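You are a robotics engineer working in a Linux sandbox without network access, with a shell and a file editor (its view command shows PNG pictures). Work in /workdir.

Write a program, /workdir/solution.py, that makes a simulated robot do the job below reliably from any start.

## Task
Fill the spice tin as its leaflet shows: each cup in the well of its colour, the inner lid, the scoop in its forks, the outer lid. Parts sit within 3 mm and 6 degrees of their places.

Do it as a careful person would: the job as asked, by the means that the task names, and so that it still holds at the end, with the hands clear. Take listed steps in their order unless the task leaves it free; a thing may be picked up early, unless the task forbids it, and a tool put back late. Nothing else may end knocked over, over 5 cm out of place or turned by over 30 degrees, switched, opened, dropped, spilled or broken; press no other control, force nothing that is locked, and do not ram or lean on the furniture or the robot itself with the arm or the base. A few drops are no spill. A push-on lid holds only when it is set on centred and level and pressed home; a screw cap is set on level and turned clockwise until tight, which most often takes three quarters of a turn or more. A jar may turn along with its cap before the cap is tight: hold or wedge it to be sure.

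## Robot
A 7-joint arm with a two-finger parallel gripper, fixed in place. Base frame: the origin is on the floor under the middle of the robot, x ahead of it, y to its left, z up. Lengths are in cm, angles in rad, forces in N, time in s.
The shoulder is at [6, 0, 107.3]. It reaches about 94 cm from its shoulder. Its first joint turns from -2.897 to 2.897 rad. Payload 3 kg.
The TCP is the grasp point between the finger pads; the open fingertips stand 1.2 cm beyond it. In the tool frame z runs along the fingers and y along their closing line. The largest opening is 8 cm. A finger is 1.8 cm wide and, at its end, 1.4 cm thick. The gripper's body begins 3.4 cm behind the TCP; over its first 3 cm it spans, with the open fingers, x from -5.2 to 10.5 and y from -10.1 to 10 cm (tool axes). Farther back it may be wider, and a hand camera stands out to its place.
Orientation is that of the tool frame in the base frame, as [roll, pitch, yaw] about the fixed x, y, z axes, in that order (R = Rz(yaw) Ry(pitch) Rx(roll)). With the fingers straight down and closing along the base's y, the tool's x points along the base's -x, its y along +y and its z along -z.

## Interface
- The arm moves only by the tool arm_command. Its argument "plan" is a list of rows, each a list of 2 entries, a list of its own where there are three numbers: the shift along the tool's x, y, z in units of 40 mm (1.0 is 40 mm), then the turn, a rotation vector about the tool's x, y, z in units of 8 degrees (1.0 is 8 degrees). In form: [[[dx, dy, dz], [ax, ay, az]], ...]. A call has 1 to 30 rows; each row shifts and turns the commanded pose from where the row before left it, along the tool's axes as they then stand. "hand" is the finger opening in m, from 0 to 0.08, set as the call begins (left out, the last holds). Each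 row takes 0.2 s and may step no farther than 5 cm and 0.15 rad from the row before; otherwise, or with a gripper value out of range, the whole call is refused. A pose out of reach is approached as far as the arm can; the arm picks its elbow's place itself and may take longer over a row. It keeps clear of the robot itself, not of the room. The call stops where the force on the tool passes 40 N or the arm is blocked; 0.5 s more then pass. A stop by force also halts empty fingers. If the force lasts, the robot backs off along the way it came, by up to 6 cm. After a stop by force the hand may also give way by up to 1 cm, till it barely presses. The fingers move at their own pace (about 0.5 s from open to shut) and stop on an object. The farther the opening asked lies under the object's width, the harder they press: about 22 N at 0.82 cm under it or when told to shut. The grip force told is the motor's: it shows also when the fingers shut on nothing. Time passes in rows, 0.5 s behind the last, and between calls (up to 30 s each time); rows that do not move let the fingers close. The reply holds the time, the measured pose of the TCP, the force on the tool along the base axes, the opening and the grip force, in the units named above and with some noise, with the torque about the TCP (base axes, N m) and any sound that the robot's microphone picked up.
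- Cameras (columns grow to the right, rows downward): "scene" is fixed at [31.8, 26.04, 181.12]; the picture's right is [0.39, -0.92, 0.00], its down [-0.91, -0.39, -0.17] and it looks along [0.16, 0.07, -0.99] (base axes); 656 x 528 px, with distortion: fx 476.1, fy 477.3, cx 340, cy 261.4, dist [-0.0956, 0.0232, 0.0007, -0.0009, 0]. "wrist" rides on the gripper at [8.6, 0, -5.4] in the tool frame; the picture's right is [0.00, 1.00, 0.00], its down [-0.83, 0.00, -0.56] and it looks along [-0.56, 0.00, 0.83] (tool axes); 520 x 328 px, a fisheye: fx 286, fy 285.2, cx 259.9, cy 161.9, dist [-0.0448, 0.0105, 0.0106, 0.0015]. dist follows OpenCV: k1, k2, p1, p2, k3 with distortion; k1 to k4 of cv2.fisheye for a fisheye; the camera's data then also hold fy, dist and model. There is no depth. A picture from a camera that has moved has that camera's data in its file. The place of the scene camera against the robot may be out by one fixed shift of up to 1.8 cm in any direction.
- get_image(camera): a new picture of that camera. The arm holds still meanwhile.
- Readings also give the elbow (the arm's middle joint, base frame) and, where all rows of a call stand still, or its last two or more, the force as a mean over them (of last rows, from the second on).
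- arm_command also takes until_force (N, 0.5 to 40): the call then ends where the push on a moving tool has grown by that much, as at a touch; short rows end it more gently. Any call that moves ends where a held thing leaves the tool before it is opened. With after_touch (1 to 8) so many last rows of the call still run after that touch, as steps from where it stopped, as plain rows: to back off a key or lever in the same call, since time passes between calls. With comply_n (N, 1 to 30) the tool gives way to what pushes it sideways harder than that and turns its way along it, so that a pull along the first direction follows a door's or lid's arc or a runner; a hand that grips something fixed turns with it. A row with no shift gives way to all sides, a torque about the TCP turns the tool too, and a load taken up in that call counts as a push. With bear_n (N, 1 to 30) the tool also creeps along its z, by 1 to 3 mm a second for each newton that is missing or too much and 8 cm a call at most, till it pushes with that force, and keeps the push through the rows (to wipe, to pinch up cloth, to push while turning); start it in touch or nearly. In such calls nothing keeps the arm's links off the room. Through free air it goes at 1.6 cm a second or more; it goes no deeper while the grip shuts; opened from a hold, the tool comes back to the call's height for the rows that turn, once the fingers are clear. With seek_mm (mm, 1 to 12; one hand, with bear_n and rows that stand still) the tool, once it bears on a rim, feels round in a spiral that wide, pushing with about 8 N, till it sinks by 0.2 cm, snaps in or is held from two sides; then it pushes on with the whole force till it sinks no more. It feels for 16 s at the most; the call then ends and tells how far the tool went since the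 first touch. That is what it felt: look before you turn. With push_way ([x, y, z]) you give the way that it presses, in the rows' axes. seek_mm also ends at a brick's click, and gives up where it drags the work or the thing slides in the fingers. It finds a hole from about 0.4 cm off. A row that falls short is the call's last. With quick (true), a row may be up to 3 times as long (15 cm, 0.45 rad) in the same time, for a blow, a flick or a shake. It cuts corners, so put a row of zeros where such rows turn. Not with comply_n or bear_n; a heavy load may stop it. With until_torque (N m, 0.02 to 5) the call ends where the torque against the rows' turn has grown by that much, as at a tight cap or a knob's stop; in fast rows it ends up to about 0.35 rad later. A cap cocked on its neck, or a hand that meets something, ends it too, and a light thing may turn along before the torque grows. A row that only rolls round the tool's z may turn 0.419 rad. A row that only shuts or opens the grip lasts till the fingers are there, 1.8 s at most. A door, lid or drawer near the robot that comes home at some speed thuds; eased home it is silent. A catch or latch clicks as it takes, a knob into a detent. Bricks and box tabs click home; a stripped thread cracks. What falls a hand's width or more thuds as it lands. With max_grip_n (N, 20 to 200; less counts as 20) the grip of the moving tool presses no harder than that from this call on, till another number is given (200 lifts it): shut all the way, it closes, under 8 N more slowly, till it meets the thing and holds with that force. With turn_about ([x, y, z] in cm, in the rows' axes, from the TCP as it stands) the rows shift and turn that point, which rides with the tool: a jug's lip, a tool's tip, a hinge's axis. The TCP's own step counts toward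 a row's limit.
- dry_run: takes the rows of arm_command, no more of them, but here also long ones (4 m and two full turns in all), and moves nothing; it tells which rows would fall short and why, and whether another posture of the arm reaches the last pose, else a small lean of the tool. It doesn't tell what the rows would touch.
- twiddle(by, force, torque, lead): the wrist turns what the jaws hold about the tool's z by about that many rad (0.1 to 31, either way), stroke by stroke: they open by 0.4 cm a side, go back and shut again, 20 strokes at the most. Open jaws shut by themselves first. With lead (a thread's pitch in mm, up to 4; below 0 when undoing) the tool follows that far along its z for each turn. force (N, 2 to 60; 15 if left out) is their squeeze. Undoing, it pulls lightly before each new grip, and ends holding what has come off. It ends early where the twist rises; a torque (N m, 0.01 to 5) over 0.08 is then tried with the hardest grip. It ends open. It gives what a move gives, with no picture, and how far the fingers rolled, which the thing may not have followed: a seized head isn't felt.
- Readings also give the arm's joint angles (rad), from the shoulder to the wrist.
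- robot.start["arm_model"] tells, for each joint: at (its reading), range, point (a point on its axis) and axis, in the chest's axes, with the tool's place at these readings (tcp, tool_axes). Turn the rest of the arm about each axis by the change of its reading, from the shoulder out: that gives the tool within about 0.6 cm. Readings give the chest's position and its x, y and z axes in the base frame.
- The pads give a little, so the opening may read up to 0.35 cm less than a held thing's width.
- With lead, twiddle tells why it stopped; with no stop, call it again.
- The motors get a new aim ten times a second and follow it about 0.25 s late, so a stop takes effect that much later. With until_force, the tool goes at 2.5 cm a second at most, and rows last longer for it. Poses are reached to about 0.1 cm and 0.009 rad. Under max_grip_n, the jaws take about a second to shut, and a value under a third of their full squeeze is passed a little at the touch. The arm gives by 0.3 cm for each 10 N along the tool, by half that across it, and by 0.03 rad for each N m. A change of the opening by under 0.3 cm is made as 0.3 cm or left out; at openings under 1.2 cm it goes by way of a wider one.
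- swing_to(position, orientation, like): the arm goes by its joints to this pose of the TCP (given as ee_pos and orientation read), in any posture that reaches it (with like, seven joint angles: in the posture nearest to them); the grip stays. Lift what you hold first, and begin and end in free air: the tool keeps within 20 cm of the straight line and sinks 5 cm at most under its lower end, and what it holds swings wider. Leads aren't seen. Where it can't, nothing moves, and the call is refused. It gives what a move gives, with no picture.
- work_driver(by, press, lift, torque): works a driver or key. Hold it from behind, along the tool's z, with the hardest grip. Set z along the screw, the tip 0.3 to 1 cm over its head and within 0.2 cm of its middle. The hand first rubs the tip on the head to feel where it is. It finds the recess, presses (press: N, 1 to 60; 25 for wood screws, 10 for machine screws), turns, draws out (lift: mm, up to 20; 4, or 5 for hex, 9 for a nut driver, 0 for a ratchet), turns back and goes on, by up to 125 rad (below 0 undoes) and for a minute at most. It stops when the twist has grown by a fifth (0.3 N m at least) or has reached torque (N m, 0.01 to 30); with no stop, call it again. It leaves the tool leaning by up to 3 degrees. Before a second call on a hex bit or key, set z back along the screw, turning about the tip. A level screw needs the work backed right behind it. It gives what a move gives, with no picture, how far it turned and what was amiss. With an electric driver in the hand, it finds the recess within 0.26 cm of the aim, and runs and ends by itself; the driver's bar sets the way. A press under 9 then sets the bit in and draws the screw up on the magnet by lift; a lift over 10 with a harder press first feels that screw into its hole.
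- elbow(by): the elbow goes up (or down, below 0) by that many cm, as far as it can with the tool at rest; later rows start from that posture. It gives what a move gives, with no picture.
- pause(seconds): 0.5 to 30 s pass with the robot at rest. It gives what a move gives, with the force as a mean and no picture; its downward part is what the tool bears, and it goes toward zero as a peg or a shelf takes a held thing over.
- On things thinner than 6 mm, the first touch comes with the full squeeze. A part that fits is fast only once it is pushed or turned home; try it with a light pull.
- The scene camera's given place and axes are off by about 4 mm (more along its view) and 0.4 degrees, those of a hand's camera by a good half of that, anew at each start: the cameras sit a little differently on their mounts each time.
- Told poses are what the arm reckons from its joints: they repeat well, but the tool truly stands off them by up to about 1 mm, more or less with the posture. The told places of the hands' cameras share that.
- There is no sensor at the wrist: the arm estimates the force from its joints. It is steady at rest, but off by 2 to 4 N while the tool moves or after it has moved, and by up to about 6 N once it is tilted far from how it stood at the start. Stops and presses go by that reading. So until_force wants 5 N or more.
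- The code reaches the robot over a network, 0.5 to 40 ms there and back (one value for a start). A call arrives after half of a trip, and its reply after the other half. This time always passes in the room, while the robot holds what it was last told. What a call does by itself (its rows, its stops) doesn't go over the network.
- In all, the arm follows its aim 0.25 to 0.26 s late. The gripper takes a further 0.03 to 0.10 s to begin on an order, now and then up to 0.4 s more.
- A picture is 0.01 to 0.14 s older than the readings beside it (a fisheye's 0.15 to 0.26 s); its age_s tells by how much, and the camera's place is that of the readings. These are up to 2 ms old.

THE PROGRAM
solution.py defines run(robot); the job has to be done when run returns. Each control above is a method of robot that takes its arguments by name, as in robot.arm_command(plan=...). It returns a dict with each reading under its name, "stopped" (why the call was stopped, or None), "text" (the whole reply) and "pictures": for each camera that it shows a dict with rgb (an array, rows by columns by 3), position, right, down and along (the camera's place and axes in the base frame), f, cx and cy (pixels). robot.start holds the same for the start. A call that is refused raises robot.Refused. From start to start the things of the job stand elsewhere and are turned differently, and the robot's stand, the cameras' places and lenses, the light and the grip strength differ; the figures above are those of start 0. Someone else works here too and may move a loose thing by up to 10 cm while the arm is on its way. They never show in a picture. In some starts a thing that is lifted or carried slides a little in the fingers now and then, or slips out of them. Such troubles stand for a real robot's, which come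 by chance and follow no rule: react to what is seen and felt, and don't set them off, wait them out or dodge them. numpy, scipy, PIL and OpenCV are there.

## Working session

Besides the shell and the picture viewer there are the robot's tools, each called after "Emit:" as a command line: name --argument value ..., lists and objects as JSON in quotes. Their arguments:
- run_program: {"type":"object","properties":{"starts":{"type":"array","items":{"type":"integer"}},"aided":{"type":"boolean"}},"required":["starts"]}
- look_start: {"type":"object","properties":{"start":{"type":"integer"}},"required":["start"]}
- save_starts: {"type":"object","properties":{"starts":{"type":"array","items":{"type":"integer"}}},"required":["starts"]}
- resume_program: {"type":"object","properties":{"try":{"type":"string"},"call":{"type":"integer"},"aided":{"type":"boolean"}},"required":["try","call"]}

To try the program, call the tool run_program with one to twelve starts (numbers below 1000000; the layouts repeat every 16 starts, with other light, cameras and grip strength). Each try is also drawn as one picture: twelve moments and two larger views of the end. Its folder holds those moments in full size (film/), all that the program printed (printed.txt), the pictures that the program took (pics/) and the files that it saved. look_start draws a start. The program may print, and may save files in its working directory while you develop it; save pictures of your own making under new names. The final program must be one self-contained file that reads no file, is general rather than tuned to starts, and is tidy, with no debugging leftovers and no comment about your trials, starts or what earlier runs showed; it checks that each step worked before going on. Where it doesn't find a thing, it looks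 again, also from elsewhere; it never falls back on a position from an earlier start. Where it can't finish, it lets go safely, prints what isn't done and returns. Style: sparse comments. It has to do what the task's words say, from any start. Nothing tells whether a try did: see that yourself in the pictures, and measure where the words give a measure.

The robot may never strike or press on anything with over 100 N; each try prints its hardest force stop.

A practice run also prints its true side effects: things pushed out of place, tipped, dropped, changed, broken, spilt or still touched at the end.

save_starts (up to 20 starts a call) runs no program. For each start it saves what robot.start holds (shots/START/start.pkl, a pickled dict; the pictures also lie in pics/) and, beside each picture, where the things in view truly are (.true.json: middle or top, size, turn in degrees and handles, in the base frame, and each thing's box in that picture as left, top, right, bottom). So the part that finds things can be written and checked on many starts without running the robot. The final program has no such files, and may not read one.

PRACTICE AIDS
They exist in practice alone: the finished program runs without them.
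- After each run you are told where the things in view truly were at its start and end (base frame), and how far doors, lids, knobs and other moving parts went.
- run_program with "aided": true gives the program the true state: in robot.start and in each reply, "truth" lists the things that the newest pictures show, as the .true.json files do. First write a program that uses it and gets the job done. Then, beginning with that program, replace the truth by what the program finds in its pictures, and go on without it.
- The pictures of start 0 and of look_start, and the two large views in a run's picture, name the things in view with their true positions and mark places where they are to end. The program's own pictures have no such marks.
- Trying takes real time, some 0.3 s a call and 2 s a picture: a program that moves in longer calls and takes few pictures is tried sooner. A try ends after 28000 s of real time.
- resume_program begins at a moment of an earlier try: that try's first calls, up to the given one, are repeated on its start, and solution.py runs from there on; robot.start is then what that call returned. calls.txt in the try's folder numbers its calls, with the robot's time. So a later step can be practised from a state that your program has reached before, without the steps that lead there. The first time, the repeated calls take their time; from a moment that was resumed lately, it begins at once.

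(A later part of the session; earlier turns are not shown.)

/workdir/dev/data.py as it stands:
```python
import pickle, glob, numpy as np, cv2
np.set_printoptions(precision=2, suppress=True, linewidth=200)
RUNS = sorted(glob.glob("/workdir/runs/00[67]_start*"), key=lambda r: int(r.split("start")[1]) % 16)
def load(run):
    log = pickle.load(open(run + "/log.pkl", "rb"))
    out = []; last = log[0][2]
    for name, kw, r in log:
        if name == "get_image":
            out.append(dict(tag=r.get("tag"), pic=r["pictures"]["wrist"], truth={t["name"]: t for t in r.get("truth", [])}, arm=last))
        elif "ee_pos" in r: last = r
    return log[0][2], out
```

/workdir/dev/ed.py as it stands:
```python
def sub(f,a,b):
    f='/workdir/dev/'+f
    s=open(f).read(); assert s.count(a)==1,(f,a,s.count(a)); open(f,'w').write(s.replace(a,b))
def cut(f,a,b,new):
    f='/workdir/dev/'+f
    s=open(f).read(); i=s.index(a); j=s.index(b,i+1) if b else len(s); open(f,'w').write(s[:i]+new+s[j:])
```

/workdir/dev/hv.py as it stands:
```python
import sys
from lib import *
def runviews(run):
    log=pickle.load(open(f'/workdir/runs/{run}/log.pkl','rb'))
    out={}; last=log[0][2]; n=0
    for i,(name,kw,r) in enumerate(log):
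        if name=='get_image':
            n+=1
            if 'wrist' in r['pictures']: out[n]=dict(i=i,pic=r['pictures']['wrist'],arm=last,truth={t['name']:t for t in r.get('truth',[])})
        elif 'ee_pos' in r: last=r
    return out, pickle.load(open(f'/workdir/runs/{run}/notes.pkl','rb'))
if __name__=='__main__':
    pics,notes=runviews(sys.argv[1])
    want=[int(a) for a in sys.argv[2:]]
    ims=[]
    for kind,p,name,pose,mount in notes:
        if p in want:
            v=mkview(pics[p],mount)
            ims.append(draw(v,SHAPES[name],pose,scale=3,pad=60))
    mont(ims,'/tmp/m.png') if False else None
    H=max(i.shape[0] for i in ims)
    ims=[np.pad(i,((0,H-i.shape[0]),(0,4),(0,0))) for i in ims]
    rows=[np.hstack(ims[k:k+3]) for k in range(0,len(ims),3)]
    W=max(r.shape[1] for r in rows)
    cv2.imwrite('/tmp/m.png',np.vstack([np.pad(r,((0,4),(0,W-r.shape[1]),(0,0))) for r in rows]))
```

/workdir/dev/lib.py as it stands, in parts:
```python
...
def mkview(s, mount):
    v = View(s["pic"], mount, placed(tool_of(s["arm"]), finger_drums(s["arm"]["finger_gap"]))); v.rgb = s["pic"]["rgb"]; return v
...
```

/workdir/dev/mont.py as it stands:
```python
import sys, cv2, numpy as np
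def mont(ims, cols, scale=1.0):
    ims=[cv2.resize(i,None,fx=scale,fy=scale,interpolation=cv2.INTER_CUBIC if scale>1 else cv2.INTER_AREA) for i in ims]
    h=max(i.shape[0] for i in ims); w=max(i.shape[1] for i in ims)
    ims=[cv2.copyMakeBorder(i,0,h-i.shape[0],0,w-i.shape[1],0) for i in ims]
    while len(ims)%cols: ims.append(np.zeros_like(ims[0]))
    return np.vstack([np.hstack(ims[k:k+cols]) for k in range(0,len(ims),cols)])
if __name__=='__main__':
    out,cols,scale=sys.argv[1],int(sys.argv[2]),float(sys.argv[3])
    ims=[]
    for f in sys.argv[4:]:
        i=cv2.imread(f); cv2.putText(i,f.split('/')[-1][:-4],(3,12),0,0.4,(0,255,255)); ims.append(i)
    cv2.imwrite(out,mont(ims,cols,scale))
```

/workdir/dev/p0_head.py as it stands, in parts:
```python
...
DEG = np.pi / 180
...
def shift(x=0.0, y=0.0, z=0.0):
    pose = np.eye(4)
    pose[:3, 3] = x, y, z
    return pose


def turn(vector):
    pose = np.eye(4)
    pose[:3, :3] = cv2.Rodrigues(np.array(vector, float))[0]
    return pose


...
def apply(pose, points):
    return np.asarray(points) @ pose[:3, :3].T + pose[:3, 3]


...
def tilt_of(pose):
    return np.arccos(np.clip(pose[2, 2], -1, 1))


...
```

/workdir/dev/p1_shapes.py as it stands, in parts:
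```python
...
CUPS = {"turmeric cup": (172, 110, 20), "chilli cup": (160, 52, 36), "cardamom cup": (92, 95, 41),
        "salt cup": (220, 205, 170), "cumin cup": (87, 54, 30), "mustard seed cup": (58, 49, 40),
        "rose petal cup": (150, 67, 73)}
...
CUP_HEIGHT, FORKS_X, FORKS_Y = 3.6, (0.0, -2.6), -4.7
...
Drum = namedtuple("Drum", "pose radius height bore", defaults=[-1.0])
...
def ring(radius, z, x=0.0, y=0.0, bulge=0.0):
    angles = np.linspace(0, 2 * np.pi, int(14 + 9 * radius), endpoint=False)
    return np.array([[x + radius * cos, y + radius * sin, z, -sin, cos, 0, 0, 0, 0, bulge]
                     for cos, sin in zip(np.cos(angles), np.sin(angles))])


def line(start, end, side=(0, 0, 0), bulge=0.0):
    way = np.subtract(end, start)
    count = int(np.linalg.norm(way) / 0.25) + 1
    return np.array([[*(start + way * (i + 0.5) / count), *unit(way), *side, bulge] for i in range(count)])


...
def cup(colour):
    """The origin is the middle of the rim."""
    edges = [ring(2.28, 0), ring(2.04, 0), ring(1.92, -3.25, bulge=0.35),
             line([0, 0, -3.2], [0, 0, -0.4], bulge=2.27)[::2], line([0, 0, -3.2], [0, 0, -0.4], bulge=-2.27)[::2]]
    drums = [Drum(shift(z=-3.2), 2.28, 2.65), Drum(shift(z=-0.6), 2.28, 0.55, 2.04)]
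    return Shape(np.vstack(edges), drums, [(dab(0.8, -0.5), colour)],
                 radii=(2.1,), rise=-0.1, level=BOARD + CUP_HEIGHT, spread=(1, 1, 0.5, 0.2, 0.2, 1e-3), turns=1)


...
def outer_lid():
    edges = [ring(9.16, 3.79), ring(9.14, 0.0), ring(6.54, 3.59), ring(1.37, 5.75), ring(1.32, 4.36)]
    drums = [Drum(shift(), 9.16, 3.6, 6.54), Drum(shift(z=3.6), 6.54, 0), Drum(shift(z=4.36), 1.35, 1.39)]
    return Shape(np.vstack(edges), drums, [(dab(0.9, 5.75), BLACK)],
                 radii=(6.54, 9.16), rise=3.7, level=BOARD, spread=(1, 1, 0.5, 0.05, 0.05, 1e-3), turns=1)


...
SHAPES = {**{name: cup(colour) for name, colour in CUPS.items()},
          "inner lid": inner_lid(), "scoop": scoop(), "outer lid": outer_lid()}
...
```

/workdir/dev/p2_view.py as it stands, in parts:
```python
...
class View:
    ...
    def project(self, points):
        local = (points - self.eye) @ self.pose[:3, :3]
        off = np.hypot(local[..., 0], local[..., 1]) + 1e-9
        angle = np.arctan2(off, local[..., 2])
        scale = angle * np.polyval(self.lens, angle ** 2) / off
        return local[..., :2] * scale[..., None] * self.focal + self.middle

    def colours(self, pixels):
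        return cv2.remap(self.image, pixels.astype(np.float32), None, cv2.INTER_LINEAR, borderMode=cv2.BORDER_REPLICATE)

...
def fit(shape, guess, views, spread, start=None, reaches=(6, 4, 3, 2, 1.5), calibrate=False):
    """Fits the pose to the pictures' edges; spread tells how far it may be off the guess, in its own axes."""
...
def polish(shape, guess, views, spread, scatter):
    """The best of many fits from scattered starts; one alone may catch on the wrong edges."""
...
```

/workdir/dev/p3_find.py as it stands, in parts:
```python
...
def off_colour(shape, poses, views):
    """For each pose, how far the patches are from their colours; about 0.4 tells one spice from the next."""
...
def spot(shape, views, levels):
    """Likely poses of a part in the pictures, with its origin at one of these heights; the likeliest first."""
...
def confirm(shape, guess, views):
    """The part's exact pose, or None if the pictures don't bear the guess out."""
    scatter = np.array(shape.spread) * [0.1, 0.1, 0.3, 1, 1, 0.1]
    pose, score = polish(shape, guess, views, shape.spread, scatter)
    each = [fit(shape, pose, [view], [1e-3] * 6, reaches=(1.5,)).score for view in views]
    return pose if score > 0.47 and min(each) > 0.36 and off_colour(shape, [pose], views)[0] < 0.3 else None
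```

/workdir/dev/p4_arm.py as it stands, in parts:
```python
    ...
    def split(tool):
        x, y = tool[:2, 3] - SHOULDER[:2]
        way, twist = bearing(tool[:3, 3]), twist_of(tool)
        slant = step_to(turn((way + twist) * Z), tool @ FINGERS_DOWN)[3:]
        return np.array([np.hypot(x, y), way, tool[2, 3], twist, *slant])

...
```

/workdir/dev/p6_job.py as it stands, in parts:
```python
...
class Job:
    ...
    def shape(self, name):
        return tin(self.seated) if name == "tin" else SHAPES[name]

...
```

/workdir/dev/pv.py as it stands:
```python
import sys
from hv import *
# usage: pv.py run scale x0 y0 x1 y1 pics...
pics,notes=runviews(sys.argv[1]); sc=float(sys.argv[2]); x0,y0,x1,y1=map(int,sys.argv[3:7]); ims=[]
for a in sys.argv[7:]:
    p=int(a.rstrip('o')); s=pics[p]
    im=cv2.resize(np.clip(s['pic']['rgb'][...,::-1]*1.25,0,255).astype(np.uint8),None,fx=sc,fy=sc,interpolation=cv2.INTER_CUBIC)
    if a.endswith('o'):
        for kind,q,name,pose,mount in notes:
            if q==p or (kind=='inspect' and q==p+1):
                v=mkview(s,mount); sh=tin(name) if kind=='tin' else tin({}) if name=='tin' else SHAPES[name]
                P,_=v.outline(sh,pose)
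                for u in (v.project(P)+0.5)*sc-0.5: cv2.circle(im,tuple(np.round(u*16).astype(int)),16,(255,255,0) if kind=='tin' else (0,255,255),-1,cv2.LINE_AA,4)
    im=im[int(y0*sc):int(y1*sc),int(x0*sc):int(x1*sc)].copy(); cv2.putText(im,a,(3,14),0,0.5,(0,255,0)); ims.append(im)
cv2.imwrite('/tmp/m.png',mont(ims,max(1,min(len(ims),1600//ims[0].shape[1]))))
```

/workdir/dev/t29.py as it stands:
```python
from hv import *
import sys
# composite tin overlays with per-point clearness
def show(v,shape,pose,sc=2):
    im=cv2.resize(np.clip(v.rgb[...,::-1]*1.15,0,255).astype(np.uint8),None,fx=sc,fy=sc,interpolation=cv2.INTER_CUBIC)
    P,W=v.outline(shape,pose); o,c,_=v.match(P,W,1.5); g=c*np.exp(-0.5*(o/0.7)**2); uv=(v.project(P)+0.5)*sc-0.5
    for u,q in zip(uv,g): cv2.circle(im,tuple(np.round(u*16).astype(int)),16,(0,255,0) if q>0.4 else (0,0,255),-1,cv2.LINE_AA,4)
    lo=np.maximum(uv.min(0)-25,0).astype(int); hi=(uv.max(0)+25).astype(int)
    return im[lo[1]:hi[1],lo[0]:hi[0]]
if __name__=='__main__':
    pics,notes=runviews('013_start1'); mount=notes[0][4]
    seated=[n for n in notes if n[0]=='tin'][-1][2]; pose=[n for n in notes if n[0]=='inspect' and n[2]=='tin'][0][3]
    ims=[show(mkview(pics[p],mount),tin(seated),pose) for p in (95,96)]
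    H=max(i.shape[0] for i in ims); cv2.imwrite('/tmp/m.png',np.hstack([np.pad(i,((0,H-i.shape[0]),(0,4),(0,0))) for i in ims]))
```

View /tmp/m.png

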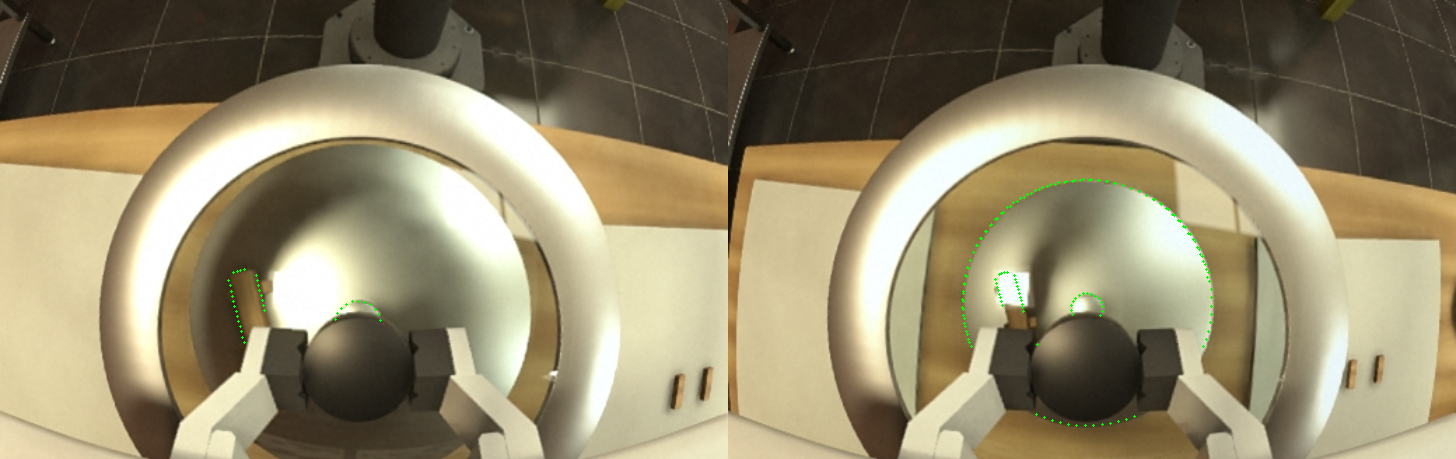

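```bash
cd /workdir/dev && python - <<'E'
from ed import *
sub('p1_shapes.py','''drums = [Drum(shift(), 9.16, 3.6, 6.54), Drum(shift(z=3.6), 6.54, 0), Drum(shift(z=4.36), 1.35, 1.39)]''','''drums = [Drum(shift(), 9.16, 3.6, 8.9), Drum(shift(z=3.3), 9.16, 0.4, 6.54), Drum(shift(z=3.6), 6.54, 0),
             Drum(shift(z=4.36), 1.35, 1.39)]''')
E
cat > drops.py <<'E'
import pickle,sys,glob,numpy as np
np.set_printoptions(precision=1,suppress=True,linewidth=200)
for f in sorted(sum([glob.glob(f'/workdir/runs/{a}*/log.pkl') for a in sys.argv[1:]],[])):
    log=pickle.load(open(f,'rb')); truth={}; last=None; tclose=0
    for i,(n,kw,r) in enumerate(log):
        prev=dict(truth)
        for t in r.get('truth',[]): truth[t['name']]=t
        if kw.get('hand')==0.0: tclose=r['time_s']; pclose=np.array(r['ee_pos']); gf=r['finger_force']
        if 'left the tool' in (r.get('stopped') or ''):
            name=min((k for k in prev if 'centre' in prev[k] and 'board' not in k and 'tin' not in k),key=lambda k:np.linalg.norm(np.array(prev[k]['centre'])-np.array(last['ee_pos'])))
            later=[t for _,_,q in log[i:i+9] for t in q.get('truth',[]) if t['name']==name]
            e=later[-1] if later else None
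            print(f.split('/')[-2],i,name[:8],f"gf {gf:.0f} dt {r['time_s']-tclose:.1f} row {r['stopped'].split(':')[0][15:]}/{len(kw['plan'])} tcp rel {np.array(r['ee_pos'])-pclose}", 'landed',None if e is None else (np.array(e['centre'][:2])-np.array(r['ee_pos'][:2]),e['centre'][2],e['tilt']))
        if 'ee_pos' in r: last=r
E
python drops.py 008 009 010 013 014
```

```text
008_start0 93 chilli c gf 22 dt 1.7 row 7/11 tcp rel [-0.   0.   7.1] landed (array([ 2. , -0.6]), 76.3, 15)
010_start0 240 inner li gf 22 dt 5.6 row 11/30 tcp rel [  3.  -11.9   8.9] landed (array([-0.8,  3.1]), 76.0, 0)
010_start0 288 wooden s gf 22 dt 5.4 row 11/24 tcp rel [ 12.5 -10.3   7.1] landed (array([-2.5,  3.6]), 75.3, 0)
013_start3 126 mustard  gf 27 dt 2.4 row 10/11 tcp rel [-0.1  0.   7.7] landed (array([ 5.3, -2.4]), 75.8, 180)
013_start7 317 outer li gf 36 dt 16.1 row 24/29 tcp rel [-1.   0.4  8. ] landed (array([-1.3,  1. ]), 77.7, 0)
013_start7 335 outer li gf 35 dt 2.2 row 8/11 tcp rel [ 0.  -0.1  7.7] landed (array([ 0.1, -0. ]), 77.7, 0)
014_start2 94 salt cup gf 39 dt 1.8 row 6/12 tcp rel [-0.  -0.   5.8] landed (array([-0.1, -0.2]), 76.2, 13)
014_start5 95 salt cup gf 39 dt 1.8 row 7/11 tcp rel [-0.  -0.   6.8] landed (array([-0.5, -0.4]), 76.6, 0)
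014_start5 112 salt cup gf 39 dt 1.6 row 6/11 tcp rel [0.  0.  5.7] landed (array([ 1.6, -1.7]), 76.3, 15)
014_start5 246 cumin cu gf 39 dt 2.3 row 9/11 tcp rel [-0.   0.   7.8] landed (array([ 0.3, -0.6]), 76.6, 0)
```

```bash
cd /workdir/dev && python pv.py 013_start3 1.6 100 30 420 300 42 43 44 45o 46 47
```

```text
(no output)
```

View /tmp/m.png

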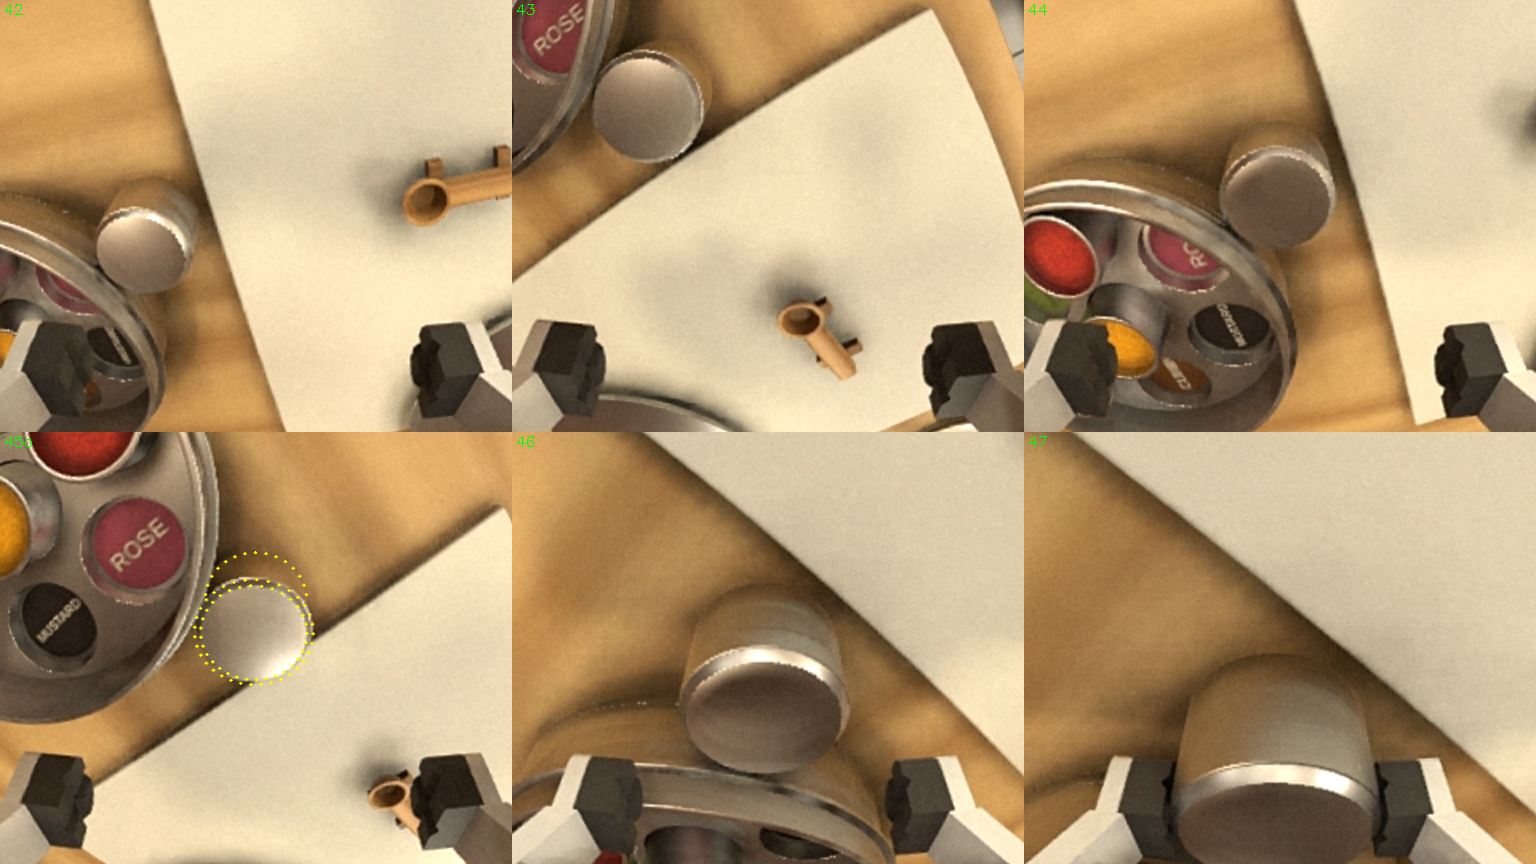

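```bash
cd /workdir/dev && cat t22.py; cat > t31.py <<'E'
from hv import *
np.set_printoptions(precision=2, suppress=True, linewidth=200)
pics,notes=runviews('013_start3'); mount=notes[0][4]
V=[mkview(pics[p],mount) for p in (42,43,44,45,46,47)]
t=pics[45]['truth']['mustard seed cup']; T=shift(*t['centre'])@turn(np.pi*X)@shift(z=1.8)
def make(RB=2.03,ZC=-3.3,RC=2.28,ZB=-3.6):
    k=SHAPES['salt cup']
    e=[ring(2.28,0),ring(2.04,0),ring(RB,ZB),ring(RC,ZC),line([0,0,-3.2],[0,0,-0.4],bulge=2.27)[::2],line([0,0,-3.2],[0,0,-0.4],bulge=-2.27)[::2]]
    return k._replace(edges=np.vstack(e),drums=[Drum(shift(z=-3.3),2.28,2.75),Drum(shift(z=-0.6),2.28,0.55,2.04),Drum(shift(z=-3.55),2.03,0.4)])
P=dict(RB=2.03,ZC=-3.3,RC=2.28)
def score(P): return fit(make(**P),T,V[:5],(0.2,0.2,0.01,0.01,0.01,1e-3),reaches=(4,3,2,1.5,1.5)).score
best=score(P); print(best)
for step in (0.08,0.05,0.03,0.02):
    for key in P:
        c=[{**P,key:P[key]+d} for d in (-step,step)]; s=list(map(score,c))
        if max(s)>best: best=max(s); P=c[int(np.argmax(s))]
    print(round(best,3),{k:round(v,3) for k,v in P.items()})
pose=fit(make(**P),T,V[:5],(0.2,0.2,0.01,0.01,0.01,1e-3)).pose
from t29 import show
ims=[show(v,make(**P),pose,3) for v in V[2:]]
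H=max(i.shape[0] for i in ims); cv2.imwrite('/tmp/m.png',np.hstack([np.pad(i,((0,H-i.shape[0]),(0,4),(0,0))) for i in ims]))
E
python t31.py
```

```text
from lib import *
M = pickle.load(open("/tmp/mounts.pkl", "rb"))
from multiprocessing import Pool
VAR={'old':[ring(2.28, 0), ring(2.045, -0.1), ring(2.22, -3.59)],
 'flat':[ring(2.28, 0), ring(2.04, 0), ring(1.92, -3.25, bulge=0.35)],
 'flat2':[ring(2.28, 0), ring(2.04, -0.03), ring(1.92, -3.25, bulge=0.35)],
 'mid':[ring(2.28, 0), ring(2.045, -0.1), ring(1.92, -3.25, bulge=0.35)]}
def one(r):
    st, sh = load(r); out = []
    for n in CUPS:
        S = [s for s in sh if s["tag"] == n][-2:]
        t = S[-1]["truth"][n]; V = [mkview(s, M[r]) for s in S]
        c = spot(SHAPES[n], V, [SHAPES[n].level])
        if not c: print('nospot',r,n); continue
        row=[]
        for k,e in VAR.items():
            k=SHAPES[n]._replace(edges=np.vstack(e+[rod([0, 0, -3.2], [0, 0, -0.4], 5, 2.26)]))
            if e is VAR['old']: k=k._replace(drums=[Drum(shift(z=-3.55), 2.28, 3.0),k.drums[1]])
            p,sc=polish(k,c[0],V,k.spread,np.array(k.spread) * [0.1, 0.1, 0.3, 1, 1, 0.1])
            row.append([*(apply(p,[0,0,-1.8])-t['centre']),tilt_of(p)/DEG-t['tilt'],sc,t['tilt']])
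        out.append(row)
    return out
with Pool(2) as p: R=np.array(sum(p.map(one, RUNS),[]))
for i,k in enumerate(VAR):
    r=R[:,i]; print(k,'mean',r.mean(0)[:5],'rms',np.sqrt((r**2).mean(0))[:4],'max',np.abs(r).max(0)[:4],'minscore',r[:,4].min().round(2), 'tilted rms', np.sqrt((r[r[:,5]>5]**2).mean(0))[:4])
0.5667492938948757
0.585 {'RB': 2.03, 'ZC': -3.22, 'RC': 2.2}
0.585 {'RB': 2.03, 'ZC': -3.22, 'RC': 2.2}
0.585 {'RB': 2.03, 'ZC': -3.22, 'RC': 2.2}
0.587 {'RB': 2.05, 'ZC': -3.22, 'RC': 2.2}
```

View /tmp/m.png

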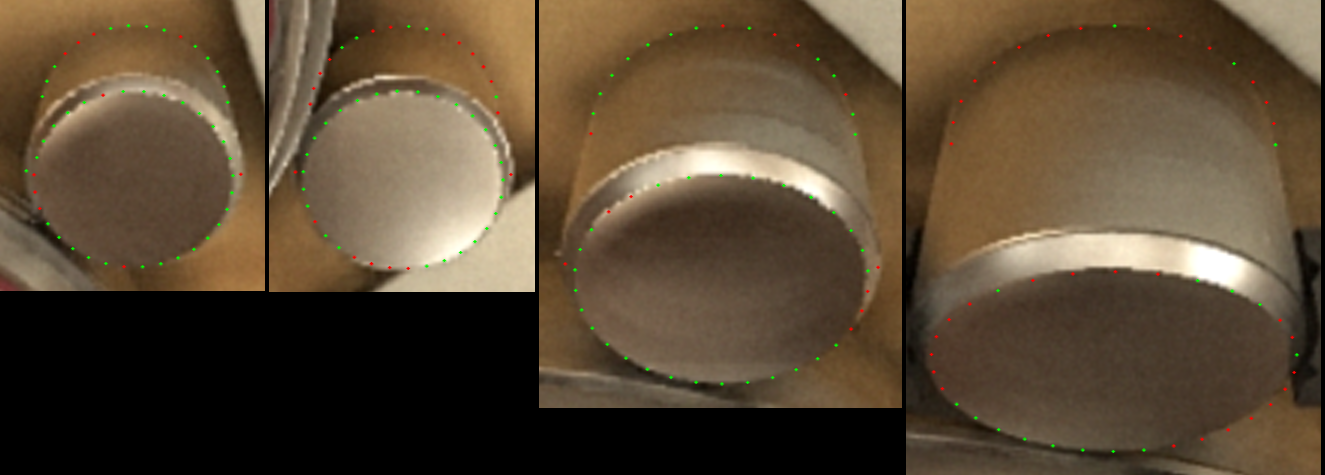

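```bash
cd /workdir/dev && sed -i 's/Drum(shift(z=-3.3),2.28,2.75)/Drum(shift(z=ZC+0.05),RC,-0.6-ZC)/' t31.py && python t31.py && cat > t22.py <<'E'
from lib import *
np.set_printoptions(precision=3, suppress=True, linewidth=200)
M = pickle.load(open("/tmp/mounts.pkl", "rb"))
from multiprocessing import Pool
rods=[line([0, 0, -3.2], [0, 0, -0.4], bulge=2.27)[::2], line([0, 0, -3.2], [0, 0, -0.4], bulge=-2.27)[::2]]
top=[ring(2.28, 0), ring(2.04, 0)]
D=SHAPES['salt cup'].drums
VAR={'round':(top+[ring(1.92, -3.25, bulge=0.35)],D),
 'chamfer':(top+[ring(2.05,-3.6),ring(2.27,-3.3)],[Drum(shift(z=-3.25),2.28,2.7),D[1],Drum(shift(z=-3.55),2.05,0.4)]),
 'chamfer2':(top+[ring(2.05,-3.6),ring(2.25,-3.38)],[Drum(shift(z=-3.33),2.28,2.78),D[1],Drum(shift(z=-3.55),2.05,0.4)])}
def one(r):
    st, sh = load(r); out = []
    for n in CUPS:
        S = [s for s in sh if s["tag"] == n][-2:]
        t = S[-1]["truth"][n]; V = [mkview(s, M[r]) for s in S]
        c = spot(SHAPES[n], V, [SHAPES[n].level])
        if not c: print('nospot',r,n); continue
        row=[]
        for e,d in VAR.values():
            k=SHAPES[n]._replace(edges=np.vstack(e+rods),drums=d)
            p,sc=polish(k,c[0],V,k.spread,np.array(k.spread) * [0.1, 0.1, 0.3, 1, 1, 0.1])
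            row.append([*(apply(p,[0,0,-1.8])-t['centre']),tilt_of(p)/DEG-t['tilt'],sc,t['tilt']])
        out.append(row)
    return out
with Pool(2) as p: R=np.array(sum(p.map(one, RUNS),[]))
for i,k in enumerate(VAR):
    r=R[:,i]; print(k,'mean',r.mean(0)[:5],'rms',np.sqrt((r**2).mean(0))[:4],'max',np.abs(r).max(0)[:4],'minscore',r[:,4].min().round(2), 'tilted rms', np.sqrt((r[r[:,5]>5]**2).mean(0))[:4])
E
OMP_NUM_THREADS=1 OPENBLAS_NUM_THREADS=1 python t22.py
```

```text
0.5667492938948757
0.573 {'RB': 2.03, 'ZC': -3.22, 'RC': 2.28}
0.578 {'RB': 2.03, 'ZC': -3.27, 'RC': 2.28}
0.584 {'RB': 2.03, 'ZC': -3.24, 'RC': 2.31}
0.584 {'RB': 2.03, 'ZC': -3.24, 'RC': 2.31}
round mean [-0.062  0.149 -0.045  0.926  0.655] rms [0.58  1.508 0.071 1.345] max [ 6.111 15.95   0.175  5.355] minscore 0.38 tilted rms [0.058 0.048 0.071 1.4  ]
chamfer mean [-0.061  0.148 -0.044  0.967  0.65 ] rms [0.579 1.495 0.071 1.374] max [ 6.102 15.809  0.177  5.161] minscore 0.38 tilted rms [0.061 0.049 0.072 1.514]
chamfer2 mean [-0.062  0.148 -0.045  0.949  0.651] rms [0.586 1.501 0.07  1.401] max [ 6.18  15.877  0.189  5.358] minscore 0.38 tilted rms [0.061 0.048 0.072 1.34 ]
```

```bash
cd /workdir/dev && cat > t32.py <<'E'
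from lib import *
np.set_printoptions(precision=2, suppress=True, linewidth=200)
M = pickle.load(open("/tmp/mounts.pkl", "rb"))
from multiprocessing import Pool
def one(r):
    st, sh = load(r); out = []
    for n in CUPS:
        S = [s for s in sh if s["tag"] == n][-2:]
        t = S[-1]["truth"][n]; V = [mkview(s, M[r]) for s in S]
        c = spot(SHAPES[n], V, [SHAPES[n].level])
        for i,g in enumerate(c):
            p=confirm(SHAPES[n],g,V)
            bad=np.linalg.norm(apply(g,[0,0,-1.8])-t['centre'])>1
            if bad and (p is not None or i==0): out.append(f"{r} {n} rank {i} at {g[:3,3]} true {t['centre']} first {S[0]['truth'].get(n,{}).get('centre')} confirmed {p is not None} {off_colour(SHAPES[n],[g],V)}")
    return out
with Pool(2) as p: print('\n'.join(sum(p.map(one, RUNS),[])))
E
OMP_NUM_THREADS=1 OPENBLAS_NUM_THREADS=1 python t32.py
```

```text
/workdir/runs/007_start24 turmeric cup rank 0 at [47.56 25.48 78.48] true [53.7, 9.5, 76.6] first [53.7, 9.5, 76.6] confirmed False [0.1]
```

```bash
cd /workdir/dev && python - <<'E'
from ed import *
cut('p1_shapes.py','    edges = [ring(2.28, 0), ring(2.04, 0), ring(1.92','    return Shape','''    edges = [ring(2.28, 0), ring(2.04, 0), ring(2.28, -3.28), ring(2.04, -CUP_HEIGHT),
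             line([0, 0, -3.2], [0, 0, -0.4], bulge=2.27)[::2], line([0, 0, -3.2], [0, 0, -0.4], bulge=-2.27)[::2]]
    drums = [Drum(shift(z=-3.55), 2.04, 0.4), Drum(shift(z=-3.23), 2.28, 2.7), Drum(shift(z=-0.6), 2.28, 0.6, 2.04)]
''')
E
cat > t33.py <<'E'
from hv import *
np.set_printoptions(precision=2, suppress=True, linewidth=200)
M = pickle.load(open("/tmp/mounts.pkl", "rb"))
from multiprocessing import Pool
FLIP=shift(z=-3.6)@turn(np.pi*X)
def both(k,g,V):
    sc=np.array(k.spread) * [0.1, 0.1, 0.3, 1, 1, 0.1]
    p,s=polish(k,g,V,k.spread,sc); q,s2=polish(k,p@FLIP,V,k.spread,sc)
    return s,s2,p
def one(r):
    st, sh = load(r); out = []
    for n in CUPS:
        S = [s for s in sh if s["tag"] == n][-2:]
        t = S[-1]["truth"][n]; V = [mkview(s, M[r]) for s in S]
        k=SHAPES[n]; c = [g for g in spot(k, V, [k.level]) if np.linalg.norm(apply(g,[0,0,-1.8])-t['centre'])<1]
        s,s2,p=both(k,c[0],V)
        cols=[np.median(v.colours(v.project(apply(p,k.patches[0][0]))[None])[0],0) for v in V]
        out.append([list(CUPS).index(n),s,s2,off_colour(k,[p],V)[0],*[np.log((c+8)/(np.array(CUPS[n])+8)).mean() for c in cols]])
    return out
with Pool(2) as p: R=np.array(sum(p.map(one, RUNS),[]))
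for i,n in enumerate(CUPS):
    r=R[R[:,0]==i]; print(n[:7],'up',r[:,1].mean().round(2),r[:,1].min().round(2),'flip',r[:,2].mean().round(2),r[:,2].max().round(2),'margin min',np.sort(r[:,1]-r[:,2])[:4],'colour',r[:,3].mean().round(2),r[:,3].max().round(2),'bright',r[:,4:].min().round(2),r[:,4:].max().round(2),'diff',np.abs(r[:,4]-r[:,5]).max().round(2))
pics,notes=runviews('013_start3'); mount=notes[0][4]
t=pics[45]['truth']['mustard seed cup']; T=shift(*t['centre'])@shift(z=1.8)
for pp in ((42,43),(44,45)):
    V=[mkview(pics[p],mount) for p in pp]; k=SHAPES['mustard seed cup']; s,s2,p=both(k,T,V)
    print(pp,round(s,2),round(s2,2),[ (n[:4],off_colour(SHAPES[n],[p],V)[0].round(2)) for n in CUPS],[np.median(v.colours(v.project(apply(p,k.patches[0][0]))[None])[0],0) for v in V])
E
OMP_NUM_THREADS=1 OPENBLAS_NUM_THREADS=1 python t33.py
```

```text
turmeri up 0.62 0.54 flip 0.52 0.6 margin min [0.02 0.03 0.07 0.08] colour 0.08 0.12 bright -0.31 0.33 diff 0.13
chilli  up 0.66 0.49 flip 0.53 0.63 margin min [-0.01  0.09  0.1   0.1 ] colour 0.06 0.09 bright -0.2 0.36 diff 0.14
cardamo up 0.66 0.59 flip 0.53 0.59 margin min [0.05 0.07 0.1  0.11] colour 0.07 0.15 bright -0.41 0.11 diff 0.18
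salt cu up 0.67 0.55 flip 0.57 0.68 margin min [0.04 0.05 0.07 0.08] colour 0.05 0.09 bright -0.12 0.18 diff 0.21
cumin c up 0.67 0.6 flip 0.54 0.62 margin min [0.09 0.09 0.1  0.11] colour 0.07 0.13 bright -0.33 0.31 diff 0.16
mustard up 0.68 0.58 flip 0.56 0.63 margin min [0.06 0.07 0.07 0.07] colour 0.06 0.12 bright -0.52 0.2 diff 0.2
rose pe up 0.62 0.54 flip 0.54 0.62 margin min [0.04 0.04 0.05 0.05] colour 0.08 0.15 bright -0.47 0.29 diff 0.16
(42, 43) 0.5 0.6 [('turm', np.float64(1.24)), ('chil', np.float64(0.86)), ('card', np.float64(0.57)), ('salt', np.float64(0.24)), ('cumi', np.float64(0.4)), ('must', np.float64(0.19)), ('rose', np.float64(0.64))] [array([120.27,  98.17,  76.85], dtype=float32), array([108.46,  90.5 ,  71.94], dtype=float32)]
(44, 45) 0.49 0.62 [('turm', np.float64(1.24)), ('chil', np.float64(0.86)), ('card', np.float64(0.57)), ('salt', np.float64(0.28)), ('cumi', np.float64(0.38)), ('must', np.float64(0.18)), ('rose', np.float64(0.65))] [array([79.54, 62.19, 46.41], dtype=float32), array([136.52, 120.75,  98.18], dtype=float32)]
```

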